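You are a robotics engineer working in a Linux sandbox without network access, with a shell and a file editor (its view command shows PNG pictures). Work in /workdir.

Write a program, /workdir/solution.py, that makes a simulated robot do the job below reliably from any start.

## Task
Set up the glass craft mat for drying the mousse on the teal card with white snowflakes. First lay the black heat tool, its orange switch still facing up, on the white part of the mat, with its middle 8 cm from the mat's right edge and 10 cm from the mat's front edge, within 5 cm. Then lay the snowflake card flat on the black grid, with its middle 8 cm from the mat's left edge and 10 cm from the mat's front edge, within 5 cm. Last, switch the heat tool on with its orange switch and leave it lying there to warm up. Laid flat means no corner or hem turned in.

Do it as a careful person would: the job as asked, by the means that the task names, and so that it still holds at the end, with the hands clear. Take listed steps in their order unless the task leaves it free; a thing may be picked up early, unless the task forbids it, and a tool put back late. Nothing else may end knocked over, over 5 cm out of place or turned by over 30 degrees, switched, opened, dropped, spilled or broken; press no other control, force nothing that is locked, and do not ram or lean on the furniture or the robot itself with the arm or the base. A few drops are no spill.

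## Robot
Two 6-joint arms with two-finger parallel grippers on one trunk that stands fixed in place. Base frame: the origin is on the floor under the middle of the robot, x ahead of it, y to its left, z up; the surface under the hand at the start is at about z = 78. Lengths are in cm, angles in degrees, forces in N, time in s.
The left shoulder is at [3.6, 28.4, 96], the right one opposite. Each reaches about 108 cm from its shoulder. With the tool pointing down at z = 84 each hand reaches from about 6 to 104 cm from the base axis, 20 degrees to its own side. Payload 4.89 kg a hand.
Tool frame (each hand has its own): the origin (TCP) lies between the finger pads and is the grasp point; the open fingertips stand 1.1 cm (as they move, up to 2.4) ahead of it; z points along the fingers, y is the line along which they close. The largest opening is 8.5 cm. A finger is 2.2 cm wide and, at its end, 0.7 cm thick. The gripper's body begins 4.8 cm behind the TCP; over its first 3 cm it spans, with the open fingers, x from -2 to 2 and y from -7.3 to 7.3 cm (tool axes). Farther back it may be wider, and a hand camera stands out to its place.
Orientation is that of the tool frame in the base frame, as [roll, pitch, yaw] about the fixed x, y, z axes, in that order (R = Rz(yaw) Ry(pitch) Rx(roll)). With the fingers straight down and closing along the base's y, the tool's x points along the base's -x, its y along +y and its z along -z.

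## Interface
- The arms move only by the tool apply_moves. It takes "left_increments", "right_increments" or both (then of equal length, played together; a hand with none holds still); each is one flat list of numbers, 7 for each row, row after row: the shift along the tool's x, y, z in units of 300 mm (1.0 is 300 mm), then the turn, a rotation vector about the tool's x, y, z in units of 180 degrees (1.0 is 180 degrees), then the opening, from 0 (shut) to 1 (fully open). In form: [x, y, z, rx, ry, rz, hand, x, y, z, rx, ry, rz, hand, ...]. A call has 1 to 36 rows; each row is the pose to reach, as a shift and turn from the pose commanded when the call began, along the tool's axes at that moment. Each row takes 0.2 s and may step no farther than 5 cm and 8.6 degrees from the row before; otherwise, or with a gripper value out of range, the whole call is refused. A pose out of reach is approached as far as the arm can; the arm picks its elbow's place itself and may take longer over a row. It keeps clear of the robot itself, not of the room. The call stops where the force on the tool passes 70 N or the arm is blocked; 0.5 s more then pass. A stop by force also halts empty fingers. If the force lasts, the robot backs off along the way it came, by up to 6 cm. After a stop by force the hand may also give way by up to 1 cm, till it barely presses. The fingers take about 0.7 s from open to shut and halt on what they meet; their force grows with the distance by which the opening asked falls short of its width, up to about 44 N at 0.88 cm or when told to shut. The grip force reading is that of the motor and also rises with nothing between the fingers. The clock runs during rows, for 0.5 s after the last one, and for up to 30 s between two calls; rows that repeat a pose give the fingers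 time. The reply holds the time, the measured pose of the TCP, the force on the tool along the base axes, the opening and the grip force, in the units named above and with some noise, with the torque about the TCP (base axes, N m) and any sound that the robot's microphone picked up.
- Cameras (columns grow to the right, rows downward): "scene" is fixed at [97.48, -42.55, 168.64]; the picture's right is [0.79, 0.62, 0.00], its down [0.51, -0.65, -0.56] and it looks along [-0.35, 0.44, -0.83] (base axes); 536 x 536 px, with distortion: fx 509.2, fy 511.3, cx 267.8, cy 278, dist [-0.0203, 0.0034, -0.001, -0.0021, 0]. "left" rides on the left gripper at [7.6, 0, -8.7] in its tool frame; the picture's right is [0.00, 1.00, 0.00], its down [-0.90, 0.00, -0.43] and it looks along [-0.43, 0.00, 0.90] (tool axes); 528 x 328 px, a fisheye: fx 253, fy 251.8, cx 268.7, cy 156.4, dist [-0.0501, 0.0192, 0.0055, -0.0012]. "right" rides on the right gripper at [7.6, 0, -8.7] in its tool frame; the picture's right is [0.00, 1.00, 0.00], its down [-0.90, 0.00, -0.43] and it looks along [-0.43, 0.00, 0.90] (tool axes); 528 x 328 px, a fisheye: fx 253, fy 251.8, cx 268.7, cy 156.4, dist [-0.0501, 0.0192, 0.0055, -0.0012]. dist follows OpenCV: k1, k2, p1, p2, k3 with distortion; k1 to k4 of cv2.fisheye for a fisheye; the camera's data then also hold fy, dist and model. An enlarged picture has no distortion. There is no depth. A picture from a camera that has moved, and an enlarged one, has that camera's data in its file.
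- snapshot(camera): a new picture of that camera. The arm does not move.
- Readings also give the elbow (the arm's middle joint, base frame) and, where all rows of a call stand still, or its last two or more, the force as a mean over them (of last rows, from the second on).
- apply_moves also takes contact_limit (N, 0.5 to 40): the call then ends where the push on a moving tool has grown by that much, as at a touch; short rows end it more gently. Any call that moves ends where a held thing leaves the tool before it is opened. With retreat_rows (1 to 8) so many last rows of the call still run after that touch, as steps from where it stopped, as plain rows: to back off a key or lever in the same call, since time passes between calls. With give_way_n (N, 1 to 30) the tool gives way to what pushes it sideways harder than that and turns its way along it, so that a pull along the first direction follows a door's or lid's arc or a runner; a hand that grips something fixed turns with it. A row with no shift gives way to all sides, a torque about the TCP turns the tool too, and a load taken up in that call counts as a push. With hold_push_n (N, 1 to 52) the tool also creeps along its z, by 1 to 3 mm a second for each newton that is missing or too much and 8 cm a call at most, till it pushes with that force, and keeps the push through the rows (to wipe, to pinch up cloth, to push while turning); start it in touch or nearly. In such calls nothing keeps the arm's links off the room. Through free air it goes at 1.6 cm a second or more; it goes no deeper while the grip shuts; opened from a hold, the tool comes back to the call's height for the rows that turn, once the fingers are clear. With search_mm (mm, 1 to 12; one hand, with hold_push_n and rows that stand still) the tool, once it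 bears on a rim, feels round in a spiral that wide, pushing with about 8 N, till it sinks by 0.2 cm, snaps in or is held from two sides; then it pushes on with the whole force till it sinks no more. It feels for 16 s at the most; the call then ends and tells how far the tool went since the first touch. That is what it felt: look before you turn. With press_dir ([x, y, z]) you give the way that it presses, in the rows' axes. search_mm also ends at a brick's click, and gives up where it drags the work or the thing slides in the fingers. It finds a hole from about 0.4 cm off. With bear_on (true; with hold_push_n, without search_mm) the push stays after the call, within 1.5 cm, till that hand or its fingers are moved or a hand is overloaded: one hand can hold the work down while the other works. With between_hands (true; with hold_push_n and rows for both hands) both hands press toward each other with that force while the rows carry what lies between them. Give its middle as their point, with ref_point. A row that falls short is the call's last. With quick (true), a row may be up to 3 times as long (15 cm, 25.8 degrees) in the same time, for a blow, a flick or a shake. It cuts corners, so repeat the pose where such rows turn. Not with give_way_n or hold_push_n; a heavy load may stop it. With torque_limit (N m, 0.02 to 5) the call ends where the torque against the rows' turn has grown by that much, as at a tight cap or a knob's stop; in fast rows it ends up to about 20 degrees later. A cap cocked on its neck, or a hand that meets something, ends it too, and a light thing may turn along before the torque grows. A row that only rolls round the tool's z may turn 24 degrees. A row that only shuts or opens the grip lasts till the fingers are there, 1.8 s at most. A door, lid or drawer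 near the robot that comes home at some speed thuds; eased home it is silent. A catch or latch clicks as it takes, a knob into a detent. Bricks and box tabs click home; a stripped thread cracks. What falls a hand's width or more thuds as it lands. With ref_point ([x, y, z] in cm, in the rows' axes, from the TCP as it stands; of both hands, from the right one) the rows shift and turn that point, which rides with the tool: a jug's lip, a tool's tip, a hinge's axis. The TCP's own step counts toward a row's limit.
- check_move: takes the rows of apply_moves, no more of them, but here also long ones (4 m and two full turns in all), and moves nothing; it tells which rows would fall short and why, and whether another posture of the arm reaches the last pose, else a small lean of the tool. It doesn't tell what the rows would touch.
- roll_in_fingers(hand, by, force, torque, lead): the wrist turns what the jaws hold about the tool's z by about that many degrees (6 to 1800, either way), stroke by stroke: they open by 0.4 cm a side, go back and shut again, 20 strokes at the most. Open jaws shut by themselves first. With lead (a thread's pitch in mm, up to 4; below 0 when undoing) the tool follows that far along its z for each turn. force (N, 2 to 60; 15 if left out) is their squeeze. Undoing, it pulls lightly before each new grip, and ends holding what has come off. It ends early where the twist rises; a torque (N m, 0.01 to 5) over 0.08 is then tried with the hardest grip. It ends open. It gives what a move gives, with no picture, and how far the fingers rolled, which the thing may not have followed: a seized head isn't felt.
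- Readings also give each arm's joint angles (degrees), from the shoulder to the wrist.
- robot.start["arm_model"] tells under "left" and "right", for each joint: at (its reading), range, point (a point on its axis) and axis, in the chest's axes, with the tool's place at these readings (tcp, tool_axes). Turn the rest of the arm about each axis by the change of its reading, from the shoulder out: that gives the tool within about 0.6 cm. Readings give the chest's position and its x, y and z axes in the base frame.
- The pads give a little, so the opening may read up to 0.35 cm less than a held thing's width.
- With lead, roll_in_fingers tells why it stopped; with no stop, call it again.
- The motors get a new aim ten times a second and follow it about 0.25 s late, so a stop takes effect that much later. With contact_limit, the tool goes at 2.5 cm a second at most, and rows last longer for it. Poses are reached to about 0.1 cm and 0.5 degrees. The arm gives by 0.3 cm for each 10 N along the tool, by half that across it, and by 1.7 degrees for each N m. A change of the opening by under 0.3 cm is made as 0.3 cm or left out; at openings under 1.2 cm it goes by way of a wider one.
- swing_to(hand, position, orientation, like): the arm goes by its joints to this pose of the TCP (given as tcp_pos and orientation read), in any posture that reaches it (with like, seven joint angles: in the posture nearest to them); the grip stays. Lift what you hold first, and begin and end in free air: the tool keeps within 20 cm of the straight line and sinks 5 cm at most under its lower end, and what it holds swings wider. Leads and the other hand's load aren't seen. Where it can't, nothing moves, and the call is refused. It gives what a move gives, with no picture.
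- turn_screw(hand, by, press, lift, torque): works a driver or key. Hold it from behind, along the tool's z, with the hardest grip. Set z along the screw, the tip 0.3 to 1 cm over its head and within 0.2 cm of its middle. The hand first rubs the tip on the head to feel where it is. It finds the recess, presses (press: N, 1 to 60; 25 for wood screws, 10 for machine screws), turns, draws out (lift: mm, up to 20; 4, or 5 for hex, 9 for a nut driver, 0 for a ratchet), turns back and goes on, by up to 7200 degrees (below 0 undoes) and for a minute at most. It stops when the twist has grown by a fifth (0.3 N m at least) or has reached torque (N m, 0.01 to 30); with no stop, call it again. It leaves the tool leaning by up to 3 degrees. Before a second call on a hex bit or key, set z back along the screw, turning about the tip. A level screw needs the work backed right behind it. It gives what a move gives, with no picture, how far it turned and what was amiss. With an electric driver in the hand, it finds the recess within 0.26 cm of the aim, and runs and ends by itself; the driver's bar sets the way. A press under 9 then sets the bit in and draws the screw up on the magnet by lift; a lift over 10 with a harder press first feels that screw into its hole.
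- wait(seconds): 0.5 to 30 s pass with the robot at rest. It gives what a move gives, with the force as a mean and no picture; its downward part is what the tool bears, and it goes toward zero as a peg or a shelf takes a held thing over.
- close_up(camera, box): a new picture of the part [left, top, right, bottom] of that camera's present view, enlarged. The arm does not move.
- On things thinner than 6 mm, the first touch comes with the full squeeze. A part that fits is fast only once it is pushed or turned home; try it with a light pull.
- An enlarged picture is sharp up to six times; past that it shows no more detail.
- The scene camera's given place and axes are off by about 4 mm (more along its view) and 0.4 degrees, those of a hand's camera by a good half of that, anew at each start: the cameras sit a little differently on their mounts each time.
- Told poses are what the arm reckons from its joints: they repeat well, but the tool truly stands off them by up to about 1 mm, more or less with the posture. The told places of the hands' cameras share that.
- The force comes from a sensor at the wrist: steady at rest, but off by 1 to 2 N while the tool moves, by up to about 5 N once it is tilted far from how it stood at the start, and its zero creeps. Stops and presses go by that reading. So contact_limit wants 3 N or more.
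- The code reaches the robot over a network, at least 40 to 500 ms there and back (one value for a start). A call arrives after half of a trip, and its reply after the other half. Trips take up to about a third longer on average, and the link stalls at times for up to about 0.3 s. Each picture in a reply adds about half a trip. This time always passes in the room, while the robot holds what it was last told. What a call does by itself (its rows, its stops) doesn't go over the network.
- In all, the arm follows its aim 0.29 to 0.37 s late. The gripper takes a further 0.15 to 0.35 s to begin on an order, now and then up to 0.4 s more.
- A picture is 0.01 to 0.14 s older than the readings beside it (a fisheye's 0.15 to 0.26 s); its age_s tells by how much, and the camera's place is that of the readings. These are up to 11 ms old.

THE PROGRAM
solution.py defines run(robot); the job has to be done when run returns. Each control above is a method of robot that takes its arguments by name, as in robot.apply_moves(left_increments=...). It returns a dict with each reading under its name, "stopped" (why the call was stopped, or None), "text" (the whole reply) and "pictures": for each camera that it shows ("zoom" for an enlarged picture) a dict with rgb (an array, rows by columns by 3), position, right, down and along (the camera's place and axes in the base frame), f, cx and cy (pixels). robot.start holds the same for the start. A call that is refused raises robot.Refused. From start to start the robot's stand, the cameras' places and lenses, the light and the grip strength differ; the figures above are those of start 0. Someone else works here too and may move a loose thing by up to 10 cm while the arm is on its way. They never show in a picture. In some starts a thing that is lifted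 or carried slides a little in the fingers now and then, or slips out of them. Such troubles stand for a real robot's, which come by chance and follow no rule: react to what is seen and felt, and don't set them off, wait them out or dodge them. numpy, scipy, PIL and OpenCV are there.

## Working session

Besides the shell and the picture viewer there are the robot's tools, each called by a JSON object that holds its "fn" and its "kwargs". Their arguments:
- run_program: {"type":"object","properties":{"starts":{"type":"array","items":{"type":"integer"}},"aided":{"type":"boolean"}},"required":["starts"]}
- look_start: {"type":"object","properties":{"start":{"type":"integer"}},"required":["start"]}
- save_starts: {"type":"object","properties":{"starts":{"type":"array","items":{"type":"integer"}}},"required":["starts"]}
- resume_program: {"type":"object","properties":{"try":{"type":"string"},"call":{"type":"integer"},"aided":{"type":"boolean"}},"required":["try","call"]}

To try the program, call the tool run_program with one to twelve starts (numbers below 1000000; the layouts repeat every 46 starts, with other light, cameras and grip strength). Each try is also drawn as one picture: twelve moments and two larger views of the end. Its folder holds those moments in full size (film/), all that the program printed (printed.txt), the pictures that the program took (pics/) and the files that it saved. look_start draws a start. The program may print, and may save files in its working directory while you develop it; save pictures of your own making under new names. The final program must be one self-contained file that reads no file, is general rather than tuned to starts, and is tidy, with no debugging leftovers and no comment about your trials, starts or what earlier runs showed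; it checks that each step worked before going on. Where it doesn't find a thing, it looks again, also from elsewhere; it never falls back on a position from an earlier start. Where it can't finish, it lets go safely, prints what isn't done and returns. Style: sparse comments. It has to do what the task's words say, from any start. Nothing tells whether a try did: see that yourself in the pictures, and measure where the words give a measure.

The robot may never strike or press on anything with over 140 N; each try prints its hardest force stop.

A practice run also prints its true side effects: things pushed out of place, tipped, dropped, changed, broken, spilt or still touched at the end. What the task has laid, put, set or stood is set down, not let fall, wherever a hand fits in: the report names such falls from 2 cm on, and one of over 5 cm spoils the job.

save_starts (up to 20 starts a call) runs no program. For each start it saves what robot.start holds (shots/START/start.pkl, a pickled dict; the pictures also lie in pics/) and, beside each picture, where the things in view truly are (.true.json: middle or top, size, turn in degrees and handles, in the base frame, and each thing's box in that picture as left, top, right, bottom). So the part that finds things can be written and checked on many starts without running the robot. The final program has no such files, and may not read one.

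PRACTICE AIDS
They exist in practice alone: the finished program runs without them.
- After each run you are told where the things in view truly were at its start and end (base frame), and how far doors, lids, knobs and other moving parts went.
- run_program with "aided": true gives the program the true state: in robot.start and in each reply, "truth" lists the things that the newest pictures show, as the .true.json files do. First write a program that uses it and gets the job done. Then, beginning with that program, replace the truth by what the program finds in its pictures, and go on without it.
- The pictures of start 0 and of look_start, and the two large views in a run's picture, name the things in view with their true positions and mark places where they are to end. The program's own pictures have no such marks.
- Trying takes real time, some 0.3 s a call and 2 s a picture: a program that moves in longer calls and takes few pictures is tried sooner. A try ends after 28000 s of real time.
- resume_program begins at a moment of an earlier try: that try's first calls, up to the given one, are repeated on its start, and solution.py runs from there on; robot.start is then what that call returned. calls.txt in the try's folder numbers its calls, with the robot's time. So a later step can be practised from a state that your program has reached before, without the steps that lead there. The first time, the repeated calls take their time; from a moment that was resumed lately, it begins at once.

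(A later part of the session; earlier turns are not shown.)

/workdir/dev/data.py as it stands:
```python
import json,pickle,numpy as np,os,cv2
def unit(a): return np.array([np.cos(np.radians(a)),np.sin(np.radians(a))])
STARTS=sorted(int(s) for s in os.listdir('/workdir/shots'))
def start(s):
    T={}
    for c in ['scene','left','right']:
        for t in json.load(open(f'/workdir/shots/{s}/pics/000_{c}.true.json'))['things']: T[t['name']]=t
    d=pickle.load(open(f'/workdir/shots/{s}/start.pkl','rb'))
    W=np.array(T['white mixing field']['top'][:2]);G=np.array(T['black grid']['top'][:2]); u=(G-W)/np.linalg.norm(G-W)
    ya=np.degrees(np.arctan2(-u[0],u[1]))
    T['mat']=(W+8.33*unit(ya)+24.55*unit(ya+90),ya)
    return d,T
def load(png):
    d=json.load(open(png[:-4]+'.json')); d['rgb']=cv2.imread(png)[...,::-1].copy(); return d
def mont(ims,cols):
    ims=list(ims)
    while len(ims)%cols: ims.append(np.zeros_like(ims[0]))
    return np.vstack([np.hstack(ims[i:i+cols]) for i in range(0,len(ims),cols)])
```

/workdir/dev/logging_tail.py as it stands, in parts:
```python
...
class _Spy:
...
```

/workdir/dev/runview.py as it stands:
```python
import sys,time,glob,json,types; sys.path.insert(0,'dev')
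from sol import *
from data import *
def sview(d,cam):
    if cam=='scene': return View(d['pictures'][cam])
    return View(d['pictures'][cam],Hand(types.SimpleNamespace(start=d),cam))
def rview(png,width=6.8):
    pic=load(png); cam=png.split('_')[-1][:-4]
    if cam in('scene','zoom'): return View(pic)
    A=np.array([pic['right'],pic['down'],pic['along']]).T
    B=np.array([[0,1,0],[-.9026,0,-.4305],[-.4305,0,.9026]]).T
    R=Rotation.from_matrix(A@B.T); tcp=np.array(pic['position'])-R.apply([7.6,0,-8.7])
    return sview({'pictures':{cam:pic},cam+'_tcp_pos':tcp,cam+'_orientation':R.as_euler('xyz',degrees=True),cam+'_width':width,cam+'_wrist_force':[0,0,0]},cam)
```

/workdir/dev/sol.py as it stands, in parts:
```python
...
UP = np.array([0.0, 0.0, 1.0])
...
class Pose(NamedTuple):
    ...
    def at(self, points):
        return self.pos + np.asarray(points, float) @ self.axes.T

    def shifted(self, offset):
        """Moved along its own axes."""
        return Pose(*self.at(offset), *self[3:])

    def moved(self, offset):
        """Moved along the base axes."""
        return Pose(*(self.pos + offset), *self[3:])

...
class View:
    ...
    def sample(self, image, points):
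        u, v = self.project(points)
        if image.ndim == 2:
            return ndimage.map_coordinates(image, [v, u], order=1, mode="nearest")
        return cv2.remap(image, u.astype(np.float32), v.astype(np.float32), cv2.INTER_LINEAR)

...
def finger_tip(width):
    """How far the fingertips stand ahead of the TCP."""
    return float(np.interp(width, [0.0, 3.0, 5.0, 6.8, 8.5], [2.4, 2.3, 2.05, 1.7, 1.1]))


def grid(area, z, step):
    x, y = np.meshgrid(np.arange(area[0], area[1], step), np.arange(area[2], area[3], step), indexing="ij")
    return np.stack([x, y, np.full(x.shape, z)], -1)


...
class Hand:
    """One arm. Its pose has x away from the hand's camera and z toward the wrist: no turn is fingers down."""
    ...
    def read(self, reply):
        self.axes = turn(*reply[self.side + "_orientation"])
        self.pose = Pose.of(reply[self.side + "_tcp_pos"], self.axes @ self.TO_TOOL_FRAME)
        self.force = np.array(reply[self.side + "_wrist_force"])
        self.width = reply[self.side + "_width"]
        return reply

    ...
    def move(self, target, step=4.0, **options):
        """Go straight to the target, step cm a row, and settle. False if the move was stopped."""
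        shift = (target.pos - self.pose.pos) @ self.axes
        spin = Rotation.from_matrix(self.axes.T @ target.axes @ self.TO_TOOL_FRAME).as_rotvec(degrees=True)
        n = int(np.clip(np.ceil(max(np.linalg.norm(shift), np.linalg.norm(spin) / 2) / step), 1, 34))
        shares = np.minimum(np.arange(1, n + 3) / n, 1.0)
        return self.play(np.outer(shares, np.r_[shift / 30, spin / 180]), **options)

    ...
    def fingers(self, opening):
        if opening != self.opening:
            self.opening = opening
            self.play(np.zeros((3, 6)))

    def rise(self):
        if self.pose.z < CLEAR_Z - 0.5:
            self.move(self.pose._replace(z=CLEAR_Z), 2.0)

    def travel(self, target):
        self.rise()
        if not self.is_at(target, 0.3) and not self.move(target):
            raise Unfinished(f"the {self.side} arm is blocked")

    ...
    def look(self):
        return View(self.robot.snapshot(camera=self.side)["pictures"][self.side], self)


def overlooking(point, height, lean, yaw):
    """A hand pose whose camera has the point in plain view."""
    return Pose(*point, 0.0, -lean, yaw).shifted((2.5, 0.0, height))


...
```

```bash
cd /workdir && cat > dev/t8.py <<'EOF'
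from runview import *
def rect(f,pose,w=6.8):
    v=rview(f,w); return v.sample(v.rgb,pose.at(grid((-8,8,-6.5,6.5),0,0.035))).astype(np.uint8)[...,::-1].copy()
a=Pose(81.6,3.7,78.7,0,0,-48.7); b=Pose(75.3,20.05,78.7,0,0,-1.2); m=Pose(80.2,7.4,78.7,0,0,-48.7)
ims=[]
for r in ('012','013'):
    p=f'runs/{r}_start0/pics/'
    ims+=[rect(p+'041_left.png',a),rect(p+'048_left.png',m),rect(p+'051_left.png',b),rect(p+'054_left.png',b)]
cv2.imwrite('dev/a.png',mont(ims,4))
EOF
python dev/t8.py
```

```text
(no output)
```

View /workdir/dev/a.png

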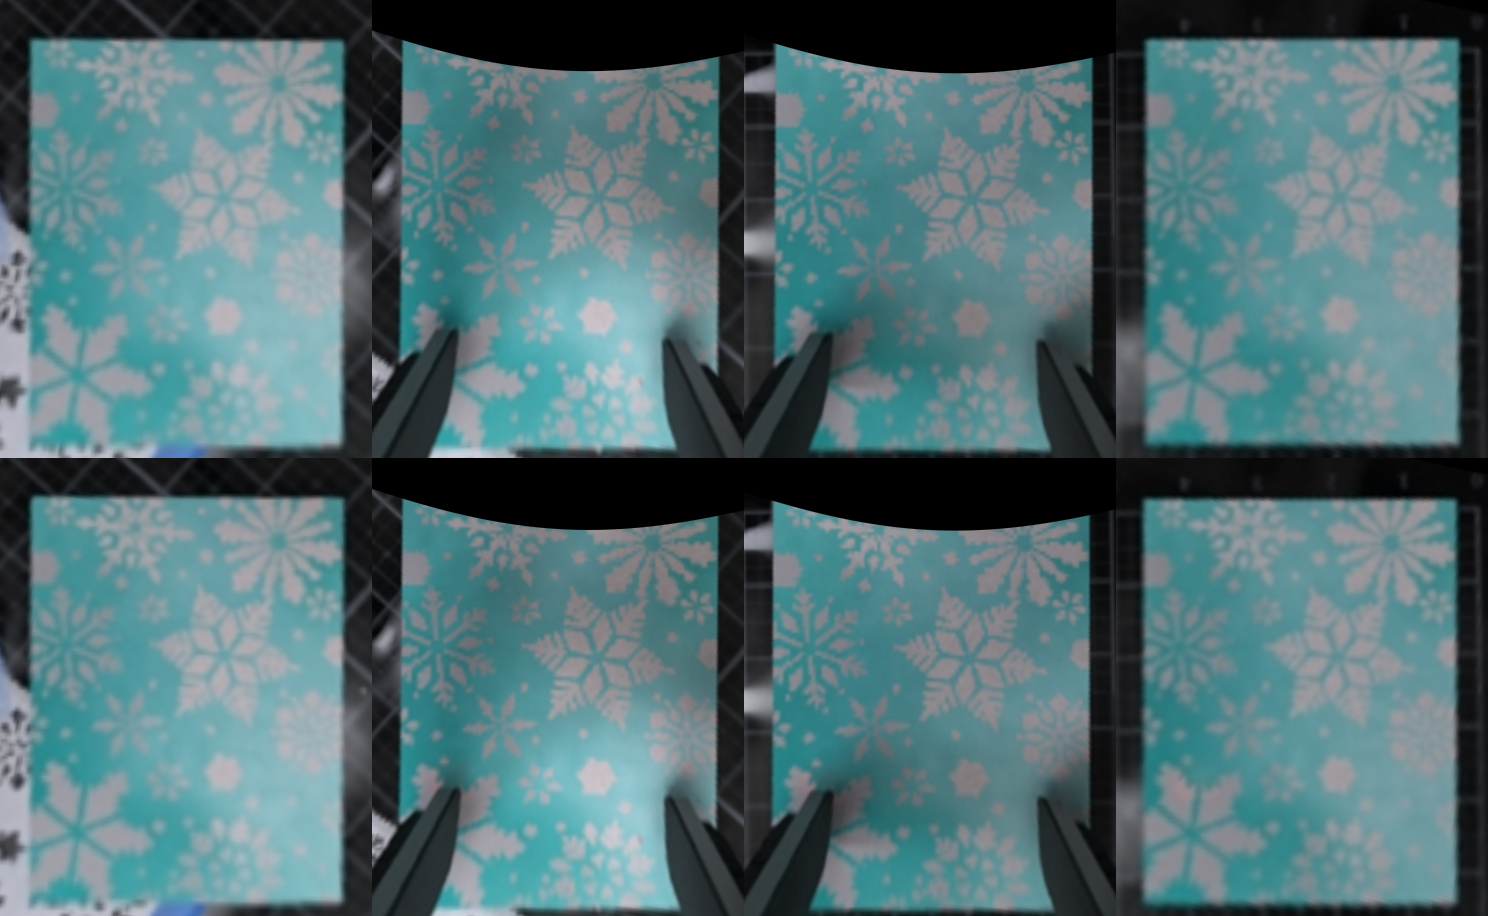

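```bash
cd /workdir && cat > dev/exp_tail.py <<'EOF'

def run(robot):
    robot=_Spy(robot)
    h=Hand(robot,'left'); card=Pose(81.57,3.7,78.7,0,0,-48.7)
    def touch(x,y,lean=12,w=6.8,rel=0):
        h.fingers(w)
        t=Pose(*card.at((x,y,0)),0,-lean,card.yaw+rel).shifted((1.1*(lean>0),0,finger_tip(w)))
        h.move(t.moved(4*UP)); h.move(t.moved(1*UP)); h.move(t.moved(-1*UP),0.25,contact_limit=3.0)
    def up(): h.move(h.pose.moved(4*UP),1.0)
    EXP
    h.rise(); h.travel(overlooking(card.pos,15,12,-48)); h.look()
EOF
mk(){ (cat dev/sol.py; sed '/^_run = run/,$d' dev/logging_tail.py; python - "$1" <<'EOF'
import sys
print(open('/workdir/dev/exp_tail.py').read().replace('EXP',sys.argv[1]))
EOF
) > solution.py; }
declare -f mk > dev/mk.sh
mk "touch(0,0,0); h.drag(h.pose,15); up(); touch(-2.3,1,0,0); h.drag(h.pose,15); up(); touch(4,-3.5,0,0); h.drag(h.pose,15); up()"; tail -5 solution.py
```

```text
        h.move(t.moved(4*UP)); h.move(t.moved(1*UP)); h.move(t.moved(-1*UP),0.25,contact_limit=3.0)
    def up(): h.move(h.pose.moved(4*UP),1.0)
    touch(0,0,0); h.drag(h.pose,15); up(); touch(-2.3,1,0,0); h.drag(h.pose,15); up(); touch(4,-3.5,0,0); h.drag(h.pose,15); up()
    h.rise(); h.travel(overlooking(card.pos,15,12,-48)); h.look()
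```

{"fn": "resume_program", "kwargs": {"try": "013_start0", "call": 29, "aided": true}}

```text
start 0: the program ran to its end; ended at 82 s after 20 calls; force stops 0; side effects: none; picture: runs/014_start0/film.png
truly, at the start (base frame, cm): heat tool middle [74.4, -8.6, 81.3], turned 45.0 degrees; white mixing field top [75.2, -26.3, 78.7], turned -90.0 degrees; teal snowflake card middle [81.6, 3.7, 78.7], its own corners [[72.9, 5.4, 78.7], [82.1, -5.1, 78.8], [90.2, 1.9, 78.7], [81.0, 12.5, 78.7]], 100% lying open; black grid top [75.5, 20.7, 78.7], turned -90.0 degrees; heat tool switch middle [71.9, -11.1, 84.1], turned to -0.0 degrees (shut 0.0, open 14.0); craft spatula middle [50.9, -10.6, 78.6], turned 0.0 degrees; plain teal card middle [70.2, 37.7, 78.0], its own corners [[64.4, 44.4, 78.0], [65.2, 30.4, 78.0], [76.0, 31.1, 78.0], [75.1, 45.0, 78.0]], 100% lying open
truly, at the end (base frame, cm): heat tool middle [75.3, -24.1, 81.3], turned -11.0 degrees; white mixing field top [75.2, -26.3, 78.7], turned -90.0 degrees; teal snowflake card middle [81.7, 3.7, 78.7], its own corners [[73.0, 5.5, 78.7], [82.2, -5.1, 78.8], [90.3, 2.0, 78.7], [81.1, 12.5, 78.7]], 100% lying open; black grid top [75.5, 20.7, 78.7], turned -90.0 degrees; heat tool switch middle [71.8, -23.6, 84.1], turned to -0.0 degrees (shut 0.0, open 14.0); glass craft mat middle [83.7, -1.8, 78.3], turned -90.0 degrees; left tape strip middle [74.7, -0.5, 78.9], turned -90.0 degrees; snowflake stencil middle [78.0, -6.5, 78.7], turned -84.0 degrees; far tape strip middle [86.7, -4.4, 78.9], turned -90.0 degrees; right tape strip middle [78.5, -14.1, 78.9], turned -90.0 degrees; pearl mousse jar middle [88.3, -18.4, 80.2], turned -15.0 degrees; wire stand middle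 [75.5, -28.8, 81.1], turned to 0.0 degrees (shut 0.0, open 65.0); art brush middle [106.5, 10.9, 78.5], turned -87.0 degrees; sponge middle [106.3, -7.1, 79.6]; heat tool cord middle [70.9, -40.1, 78.8]; white card middle [83.7, 38.1, 78.0], its own corners [[79.0, 45.6, 78.0], [77.6, 31.6, 78.0], [88.4, 30.6, 78.0], [89.7, 44.6, 78.0]], 100% lying open
truly, parts that move: heat tool switch turns from 0 (shut) to 14 (open) degrees: -0 at the start, -0 to -0 on the way, -0 at the end; wire stand turns from 0 (shut) to 65 (open) degrees: 0 at the start, 0 to 0 on the way, 0 at the end
```

```bash
cd /workdir && source dev/mk.sh; mk "touch(2.25,0); [h.drag(h.pose.moved(np.array([-4.,16,0])*s),4.5) for s in (1,-0.6,0.6,-0.6,0.6,-0.6,0.6)]; h.look(); up()"
```

```text
(no output)
```

{"fn": "resume_program", "kwargs": {"try": "013_start0", "call": 29}}

```text
start 0: the program ran to its end; ended at 87 s after 16 calls; force stops 0; side effects: none; picture: runs/015_start0/film.png
truly, at the start (base frame, cm): heat tool middle [74.4, -8.6, 81.3], turned 45.0 degrees; white mixing field top [75.2, -26.3, 78.7], turned -90.0 degrees; teal snowflake card middle [81.6, 3.7, 78.7], its own corners [[72.9, 5.4, 78.7], [82.1, -5.1, 78.8], [90.2, 1.9, 78.7], [81.0, 12.5, 78.7]], 100% lying open; black grid top [75.5, 20.7, 78.7], turned -90.0 degrees; heat tool switch middle [71.9, -11.1, 84.1], turned to -0.0 degrees (shut 0.0, open 14.0); craft spatula middle [50.9, -10.6, 78.6], turned 0.0 degrees; plain teal card middle [70.2, 37.7, 78.0], its own corners [[64.4, 44.4, 78.0], [65.2, 30.4, 78.0], [76.0, 31.1, 78.0], [75.1, 45.0, 78.0]], 100% lying open
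truly, at the end (base frame, cm): heat tool middle [75.3, -24.1, 81.3], turned -11.0 degrees; white mixing field top [75.2, -26.3, 78.7], turned -90.0 degrees; teal snowflake card middle [77.4, 19.6, 78.7], its own corners [[68.7, 21.3, 78.7], [77.9, 10.8, 78.7], [86.1, 17.9, 78.7], [76.8, 28.4, 78.7]], 100% lying open; black grid top [75.5, 20.7, 78.7], turned -90.0 degrees; heat tool switch middle [71.8, -23.6, 84.1], turned to -0.0 degrees (shut 0.0, open 14.0); glass craft mat middle [83.7, -1.8, 78.3], turned -90.0 degrees; left tape strip middle [74.7, -0.5, 78.9], turned -90.0 degrees; snowflake stencil middle [78.0, -6.5, 78.7], turned -84.0 degrees; far tape strip middle [86.7, -4.4, 78.9], turned -90.0 degrees; right tape strip middle [78.5, -14.1, 78.9], turned -90.0 degrees; pearl mousse jar middle [88.3, -18.4, 80.2], turned -15.0 degrees; wire stand middle [75.5, -28.8, 81.1], turned to 0.0 degrees (shut 0.0, open 65.0); art brush middle [106.5, 10.9, 78.5], turned -87.0 degrees; sponge middle [106.3, -7.1, 79.6]; heat tool cord middle [70.9, -40.1, 78.8]; white card middle [83.7, 38.1, 78.0], its own corners [[79.0, 45.6, 78.0], [77.6, 31.6, 78.0], [88.4, 30.6, 78.0], [89.7, 44.6, 78.0]], 100% lying open
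truly, parts that move: heat tool switch turns from 0 (shut) to 14 (open) degrees: -0 at the start, -0 to -0 on the way, -0 at the end; wire stand turns from 0 (shut) to 65 (open) degrees: 0 at the start, 0 to 0 on the way, 0 at the end
```

```bash
cd /workdir && printf 'def run(robot):\n    robot.wait(seconds=0.5)\n' > solution.py
```

```text
(no output)
```

{"fn": "resume_program", "kwargs": {"try": "013_start0", "call": 39}}

```text
start 0: the program ran to its end; ended at 67 s after 1 calls; force stops 0; side effects: harm booked: mousse smeared (snow card, law craft: 0.0 to 0.0152); snow card is still touched; picture: runs/016_start0/film.png
truly, at the start (base frame, cm): heat tool middle [74.4, -8.6, 81.3], turned 45.0 degrees; white mixing field top [75.2, -26.3, 78.7], turned -90.0 degrees; teal snowflake card middle [81.6, 3.7, 78.7], its own corners [[72.9, 5.4, 78.7], [82.1, -5.1, 78.8], [90.2, 1.9, 78.7], [81.0, 12.5, 78.7]], 100% lying open; black grid top [75.5, 20.7, 78.7], turned -90.0 degrees; heat tool switch middle [71.9, -11.1, 84.1], turned to -0.0 degrees (shut 0.0, open 14.0); craft spatula middle [50.9, -10.6, 78.6], turned 0.0 degrees; plain teal card middle [70.2, 37.7, 78.0], its own corners [[64.4, 44.4, 78.0], [65.2, 30.4, 78.0], [76.0, 31.1, 78.0], [75.1, 45.0, 78.0]], 100% lying open
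truly, at the end (base frame, cm): heat tool middle [75.3, -24.1, 81.3], turned -11.0 degrees; white mixing field top [75.2, -26.3, 78.7], turned -90.0 degrees; teal snowflake card middle [75.4, 20.0, 78.7], its own corners [[68.2, 14.8, 78.7], [82.2, 14.5, 78.7], [82.5, 25.3, 78.7], [68.5, 25.6, 78.7]], 100% lying open; black grid top [75.5, 20.7, 78.7], turned -90.0 degrees; heat tool switch middle [71.8, -23.6, 84.1], turned to -0.0 degrees (shut 0.0, open 14.0); white card middle [83.7, 38.1, 78.0], its own corners [[79.0, 45.6, 78.0], [77.6, 31.6, 78.0], [88.4, 30.6, 78.0], [89.7, 44.6, 78.0]], 100% lying open; plain teal card middle [70.2, 37.7, 78.0], its own corners [[64.4, 44.4, 78.0], [65.2, 30.4, 78.0], [76.0, 31.1, 78.0], [75.1, 45.0, 78.0]], 100% lying open; left tape strip middle [74.7, -0.5, 78.9], turned -90.0 degrees; glass craft mat middle [83.7, -1.8, 78.3], turned -90.0 degrees; brown gift tag middle [95.7, 36.0, 78.1], turned -82.0 degrees; snowflake stencil middle [78.0, -6.5, 78.7], turned -84.0 degrees; far tape strip middle [86.7, -4.4, 78.9], turned -90.0 degrees; wire stand middle [75.5, -28.8, 81.1], turned to 0.0 degrees (shut 0.0, open 65.0); ink blender middle [107.6, 27.4, 81.4], turned -90.0 degrees; art brush middle [106.5, 10.9, 78.5], turned -87.0 degrees; right tape strip middle [78.5, -14.1, 78.9], turned -90.0 degrees
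truly, parts that move: heat tool switch turns from 0 (shut) to 14 (open) degrees: -0 at the start, -0 to -0 on the way, -0 at the end; wire stand turns from 0 (shut) to 65 (open) degrees: 0 at the start, 0 to 0 on the way, 0 at the end
```

{"fn": "resume_program", "kwargs": {"try": "013_start0", "call": 37}}

```text
start 0: the program ran to its end; ended at 61 s after 1 calls; force stops 0; side effects: harm booked: mousse smeared (snow card, law craft: 0.0 to 0.0152); snow card is still touched; picture: runs/017_start0/film.png
truly, at the start (base frame, cm): heat tool middle [74.4, -8.6, 81.3], turned 45.0 degrees; white mixing field top [75.2, -26.3, 78.7], turned -90.0 degrees; teal snowflake card middle [81.6, 3.7, 78.7], its own corners [[72.9, 5.4, 78.7], [82.1, -5.1, 78.8], [90.2, 1.9, 78.7], [81.0, 12.5, 78.7]], 100% lying open; black grid top [75.5, 20.7, 78.7], turned -90.0 degrees; heat tool switch middle [71.9, -11.1, 84.1], turned to -0.0 degrees (shut 0.0, open 14.0); craft spatula middle [50.9, -10.6, 78.6], turned 0.0 degrees; plain teal card middle [70.2, 37.7, 78.0], its own corners [[64.4, 44.4, 78.0], [65.2, 30.4, 78.0], [76.0, 31.1, 78.0], [75.1, 45.0, 78.0]], 100% lying open
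truly, at the end (base frame, cm): heat tool middle [75.3, -24.1, 81.3], turned -11.0 degrees; white mixing field top [75.2, -26.3, 78.7], turned -90.0 degrees; teal snowflake card middle [80.2, 7.4, 78.7], its own corners [[71.5, 9.1, 78.7], [80.7, -1.5, 78.8], [88.9, 5.6, 78.7], [79.7, 16.2, 78.7]], 100% lying open; black grid top [75.5, 20.7, 78.7], turned -90.0 degrees; heat tool switch middle [71.8, -23.6, 84.1], turned to -0.0 degrees (shut 0.0, open 14.0); glass craft mat middle [83.7, -1.8, 78.3], turned -90.0 degrees; left tape strip middle [74.7, -0.5, 78.9], turned -90.0 degrees; far tape strip middle [86.7, -4.4, 78.9], turned -90.0 degrees; snowflake stencil middle [78.0, -6.5, 78.7], turned -84.0 degrees; right tape strip middle [78.5, -14.1, 78.9], turned -90.0 degrees; pearl mousse jar middle [88.3, -18.4, 80.2], turned -15.0 degrees; art brush middle [106.5, 10.9, 78.5], turned -87.0 degrees; sponge middle [106.3, -7.1, 79.6]; wire stand middle [75.5, -28.8, 81.1], turned to 0.0 degrees (shut 0.0, open 65.0); white card middle [83.7, 38.1, 78.0], its own corners [[79.0, 45.6, 78.0], [77.6, 31.6, 78.0], [88.4, 30.6, 78.0], [89.7, 44.6, 78.0]], 100% lying open; ink blender middle [107.6, 27.4, 81.4], turned -90.0 degrees
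truly, parts that move: heat tool switch turns from 0 (shut) to 14 (open) degrees: -0 at the start, -0 to -0 on the way, -0 at the end; wire stand turns from 0 (shut) to 65 (open) degrees: 0 at the start, 0 to 0 on the way, 0 at the end
```

{"fn": "resume_program", "kwargs": {"try": "013_start0", "call": 36}}

```text
start 0: the program ran to its end; ended at 59 s after 1 calls; force stops 0; side effects: harm booked: mousse smeared (snow card, law craft: 0.0 to 0.0152); snow card is still touched; picture: runs/018_start0/film.png
truly, at the start (base frame, cm): heat tool middle [74.4, -8.6, 81.3], turned 45.0 degrees; white mixing field top [75.2, -26.3, 78.7], turned -90.0 degrees; teal snowflake card middle [81.6, 3.7, 78.7], its own corners [[72.9, 5.4, 78.7], [82.1, -5.1, 78.8], [90.2, 1.9, 78.7], [81.0, 12.5, 78.7]], 100% lying open; black grid top [75.5, 20.7, 78.7], turned -90.0 degrees; heat tool switch middle [71.9, -11.1, 84.1], turned to -0.0 degrees (shut 0.0, open 14.0); craft spatula middle [50.9, -10.6, 78.6], turned 0.0 degrees; plain teal card middle [70.2, 37.7, 78.0], its own corners [[64.4, 44.4, 78.0], [65.2, 30.4, 78.0], [76.0, 31.1, 78.0], [75.1, 45.0, 78.0]], 100% lying open
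truly, at the end (base frame, cm): heat tool middle [75.3, -24.1, 81.3], turned -11.0 degrees; white mixing field top [75.2, -26.3, 78.7], turned -90.0 degrees; teal snowflake card middle [81.6, 3.7, 78.7], its own corners [[72.9, 5.4, 78.7], [82.1, -5.1, 78.8], [90.2, 2.0, 78.8], [81.0, 12.5, 78.7]], 100% lying open; black grid top [75.5, 20.7, 78.7], turned -90.0 degrees; heat tool switch middle [71.8, -23.6, 84.1], turned to -0.0 degrees (shut 0.0, open 14.0); glass craft mat middle [83.7, -1.8, 78.3], turned -90.0 degrees; far tape strip middle [86.7, -4.4, 78.9], turned -90.0 degrees; left tape strip middle [74.7, -0.5, 78.9], turned -90.0 degrees; snowflake stencil middle [78.0, -6.5, 78.7], turned -84.0 degrees; right tape strip middle [78.5, -14.1, 78.9], turned -90.0 degrees; pearl mousse jar middle [88.3, -18.4, 80.2], turned -15.0 degrees; sponge middle [106.3, -7.1, 79.6]; art brush middle [106.5, 10.9, 78.5], turned -87.0 degrees; wire stand middle [75.5, -28.8, 81.1], turned to 0.0 degrees (shut 0.0, open 65.0); pearl jar lid middle [96.1, -27.2, 79.4], turned -90.0 degrees; gold jar lid middle [116.7, 8.3, 80.6], turned -92.0 degrees
truly, parts that move: heat tool switch turns from 0 (shut) to 14 (open) degrees: -0 at the start, -0 to -0 on the way, -0 at the end; wire stand turns from 0 (shut) to 65 (open) degrees: 0 at the start, 0 to 0 on the way, 0 at the end
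```

```bash
cd /workdir && python - <<'EOF'
s=open('dev/exp_tail.py').read()
s=s.replace("def touch(x,y,lean=12,w=6.8,rel=0):","def touch(x,y,lean=12,w=6.8,rel=0,step=0.25):")
s=s.replace("h.move(t.moved(4*UP)); h.move(t.moved(1*UP)); h.move(t.moved(-1*UP),0.25,contact_limit=3.0)","(h.pose.z>85) and h.move(t.moved(4*UP)); h.move(t.moved((1 if step>0.1 else 0.5)*UP)); h.move(t.moved(-0.6*UP),step,contact_limit=3.0)")
s=s.replace("h.move(h.pose.moved(4*UP),1.0)","h.move(h.pose.moved(1.5*UP),1.0)")
open('dev/exp_tail.py','w').write(s)
EOF
source dev/mk.sh; mk "[(touch(x,y,step=0.5),up()) for x in (-5,-3,-1,1,2.3,4,5.5) for y in (-0.8,0.8)]"
```

```text
(no output)
```

{"fn": "resume_program", "kwargs": {"try": "013_start0", "call": 29}}

```text
start 0: the program ran to its end; ended at 124 s after 47 calls; force stops 0; side effects: harm booked: mousse smeared (snow card, law craft: 0.0 to 0.0305); picture: runs/019_start0/film.png
truly, at the start (base frame, cm): heat tool middle [74.4, -8.6, 81.3], turned 45.0 degrees; white mixing field top [75.2, -26.3, 78.7], turned -90.0 degrees; teal snowflake card middle [81.6, 3.7, 78.7], its own corners [[72.9, 5.4, 78.7], [82.1, -5.1, 78.8], [90.2, 1.9, 78.7], [81.0, 12.5, 78.7]], 100% lying open; black grid top [75.5, 20.7, 78.7], turned -90.0 degrees; heat tool switch middle [71.9, -11.1, 84.1], turned to -0.0 degrees (shut 0.0, open 14.0); craft spatula middle [50.9, -10.6, 78.6], turned 0.0 degrees; plain teal card middle [70.2, 37.7, 78.0], its own corners [[64.4, 44.4, 78.0], [65.2, 30.4, 78.0], [76.0, 31.1, 78.0], [75.1, 45.0, 78.0]], 100% lying open
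truly, at the end (base frame, cm): heat tool middle [75.3, -24.1, 81.3], turned -11.0 degrees; white mixing field top [75.2, -26.3, 78.7], turned -90.0 degrees; teal snowflake card middle [81.7, 3.6, 78.8], its own corners [[73.1, 5.4, 78.7], [82.2, -5.2, 78.8], [90.4, 1.8, 78.8], [81.3, 12.4, 78.7]], 100% lying open; black grid top [75.5, 20.7, 78.7], turned -90.0 degrees; heat tool switch middle [71.8, -23.6, 84.1], turned to -0.0 degrees (shut 0.0, open 14.0); glass craft mat middle [83.7, -1.8, 78.3], turned -90.0 degrees; left tape strip middle [74.7, -0.5, 78.9], turned -90.0 degrees; snowflake stencil middle [78.0, -6.5, 78.7], turned -84.0 degrees; far tape strip middle [86.7, -4.4, 78.9], turned -90.0 degrees; right tape strip middle [78.5, -14.1, 78.9], turned -90.0 degrees; pearl mousse jar middle [88.3, -18.4, 80.2], turned -15.0 degrees; wire stand middle [75.5, -28.8, 81.1], turned to 0.0 degrees (shut 0.0, open 65.0); art brush middle [106.5, 10.9, 78.5], turned -87.0 degrees; sponge middle [106.3, -7.1, 79.6]; heat tool cord middle [70.9, -40.1, 78.8]; white card middle [83.7, 38.1, 78.0], its own corners [[79.0, 45.6, 78.0], [77.6, 31.6, 78.0], [88.4, 30.6, 78.0], [89.7, 44.6, 78.0]], 100% lying open
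truly, parts that move: heat tool switch turns from 0 (shut) to 14 (open) degrees: -0 at the start, -0 to -0 on the way, -0 at the end; wire stand turns from 0 (shut) to 65 (open) degrees: 0 at the start, 0 to 0 on the way, 0 at the end
```

```bash
cd /workdir && grep contact_limit runs/019_start0/log.txt | cut -c1-90; source dev/mk.sh; mk "[(touch(x,y,step=0.05),up()) for x in (-5,-4,-3,-2,-1,0,1,2.3,3,4,5,5.5) for y in (-0.8,0,0.8)]"
```

```text
4 L 6 [78.14, 6.38, 80.61] [180.0, 12.1, 131.0] F [0.0, -0.3, 2.1] w 6.84 0.9 {'contact_li
7 L 6 [79.38, 7.45, 80.61] [179.8, 12.0, 131.4] F [-0.1, 0.3, 1.7] w 6.84 0.1 {'contact_li
10 L 6 [79.49, 4.9, 80.61] [-179.8, 12.0, 131.5] F [0.1, 0.1, 1.7] w 6.84 0.4 {'contact_li
13 L 6 [80.68, 5.92, 80.62] [179.9, 12.0, 131.4] F [-0.1, 0.1, 1.8] w 6.84 0.3 {'contact_l
16 L 6 [80.81, 3.37, 80.61] [-180.0, 12.1, 131.3] F [-0.1, 0.3, 1.8] w 6.84 0.1 {'contact_
19 L 6 [81.98, 4.44, 80.6] [-180.0, 12.1, 131.3] F [-0.4, 0.0, 1.8] w 6.84 0.0 {'contact_l
22 L 6 [82.14, 1.83, 80.6] [-180.0, 12.1, 131.3] F [0.1, 0.1, 2.2] w 6.84 0.3 {'contact_li
25 L 6 [83.3, 2.89, 80.62] [179.8, 12.1, 131.3] F [0.4, 0.0, 1.3] w 6.84 0.6 {'contact_lim
28 L 6 [82.99, 0.91, 80.61] [179.9, 12.1, 131.3] F [-0.4, -0.2, 2.0] w 6.84 0.5 {'contact_
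31 L 6 [84.16, 1.93, 80.64] [-180.0, 12.1, 131.3] F [-0.2, 0.1, 1.5] w 6.84 0.6 {'contact_
34 L 6 [84.12, -0.34, 80.61] [-180.0, 12.1, 131.3] F [-0.1, 0.0, 1.9] w 6.84 0.4 {'contact
37 L 6 [85.32, 0.68, 80.61] [-180.0, 12.1, 131.3] F [-0.3, -0.1, 1.5] w 6.84 0.5 {'contact
40 L 6 [85.1, -1.53, 80.61] [-180.0, 12.1, 131.3] F [0.2, 0.2, 1.6] w 6.84 0.0 {'contact_l
43 L 6 [86.3, -0.46, 80.6] [179.9, 12.1, 131.3] F [-0.5, 0.0, 1.9] w 6.84 0.7 {'contact_li
```

{"fn": "resume_program", "kwargs": {"try": "013_start0", "call": 29}}

```text
start 0: the program ran to its end; ended at 305 s after 113 calls; force stops 0; side effects: none; picture: runs/020_start0/film.png
truly, at the start (base frame, cm): heat tool middle [74.4, -8.6, 81.3], turned 45.0 degrees; white mixing field top [75.2, -26.3, 78.7], turned -90.0 degrees; teal snowflake card middle [81.6, 3.7, 78.7], its own corners [[72.9, 5.4, 78.7], [82.1, -5.1, 78.8], [90.2, 1.9, 78.7], [81.0, 12.5, 78.7]], 100% lying open; black grid top [75.5, 20.7, 78.7], turned -90.0 degrees; heat tool switch middle [71.9, -11.1, 84.1], turned to -0.0 degrees (shut 0.0, open 14.0); craft spatula middle [50.9, -10.6, 78.6], turned 0.0 degrees; plain teal card middle [70.2, 37.7, 78.0], its own corners [[64.4, 44.4, 78.0], [65.2, 30.4, 78.0], [76.0, 31.1, 78.0], [75.1, 45.0, 78.0]], 100% lying open
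truly, at the end (base frame, cm): heat tool middle [75.3, -24.1, 81.3], turned -11.0 degrees; white mixing field top [75.2, -26.3, 78.7], turned -90.0 degrees; teal snowflake card middle [81.5, 3.8, 78.7], its own corners [[72.8, 5.5, 78.7], [81.9, -5.1, 78.8], [90.1, 2.0, 78.7], [81.0, 12.6, 78.7]], 100% lying open; black grid top [75.5, 20.7, 78.7], turned -90.0 degrees; heat tool switch middle [71.8, -23.6, 84.1], turned to -0.0 degrees (shut 0.0, open 14.0); glass craft mat middle [83.7, -1.8, 78.3], turned -90.0 degrees; left tape strip middle [74.7, -0.5, 78.9], turned -90.0 degrees; snowflake stencil middle [78.0, -6.5, 78.7], turned -84.0 degrees; far tape strip middle [86.7, -4.4, 78.9], turned -90.0 degrees; right tape strip middle [78.5, -14.1, 78.9], turned -90.0 degrees; pearl mousse jar middle [88.3, -18.4, 80.2], turned -15.0 degrees; wire stand middle [75.5, -28.8, 81.1], turned to 0.0 degrees (shut 0.0, open 65.0); art brush middle [106.5, 10.9, 78.5], turned -87.0 degrees; sponge middle [106.3, -7.1, 79.6]; heat tool cord middle [70.9, -40.1, 78.8]; white card middle [83.7, 38.1, 78.0], its own corners [[79.0, 45.6, 78.0], [77.6, 31.6, 78.0], [88.4, 30.6, 78.0], [89.7, 44.6, 78.0]], 100% lying open
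truly, parts that move: heat tool switch turns from 0 (shut) to 14 (open) degrees: -0 at the start, -0 to -0 on the way, -0 at the end; wire stand turns from 0 (shut) to 65 (open) degrees: 0 at the start, 0 to 0 on the way, 0 at the end
```

```bash
cd /workdir && source dev/mk.sh; mk "[(touch(x,y,step=0.05),[h.move(h.pose.moved(-0.4*UP),0.05) for _ in range(4)],h.move(h.pose.moved(1.7*UP),0.1),up()) for x,y in ((2.3,0),(-2,0.5))]"
```

```text
(no output)
```

{"fn": "resume_program", "kwargs": {"try": "013_start0", "call": 29}}

```text
start 0: the program ran to its end; ended at 104 s after 21 calls; force stops 0; side effects: none; picture: runs/021_start0/film.png
truly, at the start (base frame, cm): heat tool middle [74.4, -8.6, 81.3], turned 45.0 degrees; white mixing field top [75.2, -26.3, 78.7], turned -90.0 degrees; teal snowflake card middle [81.6, 3.7, 78.7], its own corners [[72.9, 5.4, 78.7], [82.1, -5.1, 78.8], [90.2, 1.9, 78.7], [81.0, 12.5, 78.7]], 100% lying open; black grid top [75.5, 20.7, 78.7], turned -90.0 degrees; heat tool switch middle [71.9, -11.1, 84.1], turned to -0.0 degrees (shut 0.0, open 14.0); craft spatula middle [50.9, -10.6, 78.6], turned 0.0 degrees; plain teal card middle [70.2, 37.7, 78.0], its own corners [[64.4, 44.4, 78.0], [65.2, 30.4, 78.0], [76.0, 31.1, 78.0], [75.1, 45.0, 78.0]], 100% lying open
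truly, at the end (base frame, cm): heat tool middle [75.3, -24.1, 81.3], turned -11.0 degrees; white mixing field top [75.2, -26.3, 78.7], turned -90.0 degrees; teal snowflake card middle [81.7, 3.6, 78.8], its own corners [[73.0, 5.3, 78.7], [82.2, -5.2, 78.8], [90.4, 1.9, 78.8], [81.2, 12.4, 78.7]], 100% lying open; black grid top [75.5, 20.7, 78.7], turned -90.0 degrees; heat tool switch middle [71.8, -23.6, 84.1], turned to -0.0 degrees (shut 0.0, open 14.0); glass craft mat middle [83.7, -1.8, 78.3], turned -90.0 degrees; left tape strip middle [74.7, -0.5, 78.9], turned -90.0 degrees; snowflake stencil middle [78.0, -6.5, 78.7], turned -84.0 degrees; far tape strip middle [86.7, -4.5, 78.9], turned -90.0 degrees; right tape strip middle [78.5, -14.1, 78.9], turned -90.0 degrees; pearl mousse jar middle [88.3, -18.4, 80.2], turned -15.0 degrees; wire stand middle [75.5, -28.8, 81.1], turned to 0.0 degrees (shut 0.0, open 65.0); art brush middle [106.5, 10.9, 78.5], turned -87.0 degrees; sponge middle [106.3, -7.1, 79.6]; heat tool cord middle [70.9, -40.1, 78.8]; white card middle [83.7, 38.1, 78.0], its own corners [[79.0, 45.6, 78.0], [77.6, 31.6, 78.0], [88.4, 30.6, 78.0], [89.7, 44.6, 78.0]], 100% lying open
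truly, parts that move: heat tool switch turns from 0 (shut) to 14 (open) degrees: -0 at the start, -0 to -0 on the way, -0 at the end; wire stand turns from 0 (shut) to 65 (open) degrees: 0 at the start, 0 to 0 on the way, 0 at the end
```

```bash
cd /workdir && cut -c1-80 runs/021_start0/log.txt | sed -n 4,9p; source dev/mk.sh; mk "[(touch(x,y,step=0.05),h.drag(h.pose,4.5),h.drag(h.pose.moved(np.array([-1.,4,0])*s),4.5),h.drag(h.pose._replace(yaw=h.pose.yaw+20),4.5),h.drag(h.pose._replace(yaw=h.pose.yaw-20),4.5),h.drag(h.pose.moved(np.array([1.,-4,0])*s),4.5),h.move(h.pose.moved(0.5*UP),0.1),up()) for x in (-3,-2,-1,0,1,2) for y in (-0.8,0.8) for s in (1,)]"
```

```text
4 L 24 [83.5, 1.45, 80.64] [-180.0, 12.0, 131.3] F [-0.2, -0.1, 1.6] w 6.84 0.2 
5 L 11 [83.56, 1.36, 80.58] [-180.0, 12.1, 131.3] F [-1.0, 0.2, 7.8] w 6.88 1.8 
6 L 11 [83.57, 1.35, 80.56] [-180.0, 12.1, 131.3] F [-1.9, 0.4, 12.7] w 6.92 4.1
7 L 11 [83.59, 1.36, 80.52] [-179.9, 12.3, 131.3] F [-1.7, -0.4, 19.2] w 6.99 7.
8 L 11 [83.61, 1.37, 80.48] [-179.8, 12.3, 131.4] F [-3.0, 0.4, 25.8] w 7.09 10.
9 L 20 [83.57, 1.38, 80.7] [-179.9, 12.0, 131.3] F [-0.1, 0.0, 0.5] w 6.84 0.0  
```

{"fn": "resume_program", "kwargs": {"try": "013_start0", "call": 29}}

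```text
start 0: the program ran to its end; ended at 320 s after 113 calls; force stops 0; side effects: none; picture: runs/022_start0/film.png
truly, at the start (base frame, cm): heat tool middle [74.4, -8.6, 81.3], turned 45.0 degrees; white mixing field top [75.2, -26.3, 78.7], turned -90.0 degrees; teal snowflake card middle [81.6, 3.7, 78.7], its own corners [[72.9, 5.4, 78.7], [82.1, -5.1, 78.8], [90.2, 1.9, 78.7], [81.0, 12.5, 78.7]], 100% lying open; black grid top [75.5, 20.7, 78.7], turned -90.0 degrees; heat tool switch middle [71.9, -11.1, 84.1], turned to -0.0 degrees (shut 0.0, open 14.0); craft spatula middle [50.9, -10.6, 78.6], turned 0.0 degrees; plain teal card middle [70.2, 37.7, 78.0], its own corners [[64.4, 44.4, 78.0], [65.2, 30.4, 78.0], [76.0, 31.1, 78.0], [75.1, 45.0, 78.0]], 100% lying open
truly, at the end (base frame, cm): heat tool middle [75.3, -24.1, 81.3], turned -11.0 degrees; white mixing field top [75.2, -26.3, 78.7], turned -90.0 degrees; teal snowflake card middle [81.4, 3.7, 78.7], its own corners [[72.7, 5.4, 78.7], [81.9, -5.1, 78.8], [90.0, 1.9, 78.7], [80.9, 12.5, 78.7]], 100% lying open; black grid top [75.5, 20.7, 78.7], turned -90.0 degrees; heat tool switch middle [71.8, -23.6, 84.1], turned to -0.0 degrees (shut 0.0, open 14.0); glass craft mat middle [83.7, -1.8, 78.3], turned -90.0 degrees; left tape strip middle [74.7, -0.6, 78.9], turned -91.0 degrees; snowflake stencil middle [78.0, -6.6, 78.7], turned -84.0 degrees; far tape strip middle [86.7, -4.6, 78.9], turned -91.0 degrees; right tape strip middle [78.5, -14.2, 78.9], turned -91.0 degrees; pearl mousse jar middle [88.3, -18.4, 80.2], turned -15.0 degrees; wire stand middle [75.5, -28.8, 81.1], turned to 0.0 degrees (shut 0.0, open 65.0); art brush middle [106.5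, 10.9, 78.5], turned -87.0 degrees; sponge middle [106.3, -7.1, 79.6]; heat tool cord middle [70.9, -40.1, 78.8]; white card middle [83.7, 38.1, 78.0], its own corners [[79.0, 45.6, 78.0], [77.6, 31.6, 78.0], [88.4, 30.6, 78.0], [89.7, 44.6, 78.0]], 100% lying open
truly, parts that move: heat tool switch turns from 0 (shut) to 14 (open) degrees: -0 at the start, -0 to -0 on the way, -0 at the end; wire stand turns from 0 (shut) to 65 (open) degrees: 0 at the start, 0 to 0 on the way, 0 at the end
```

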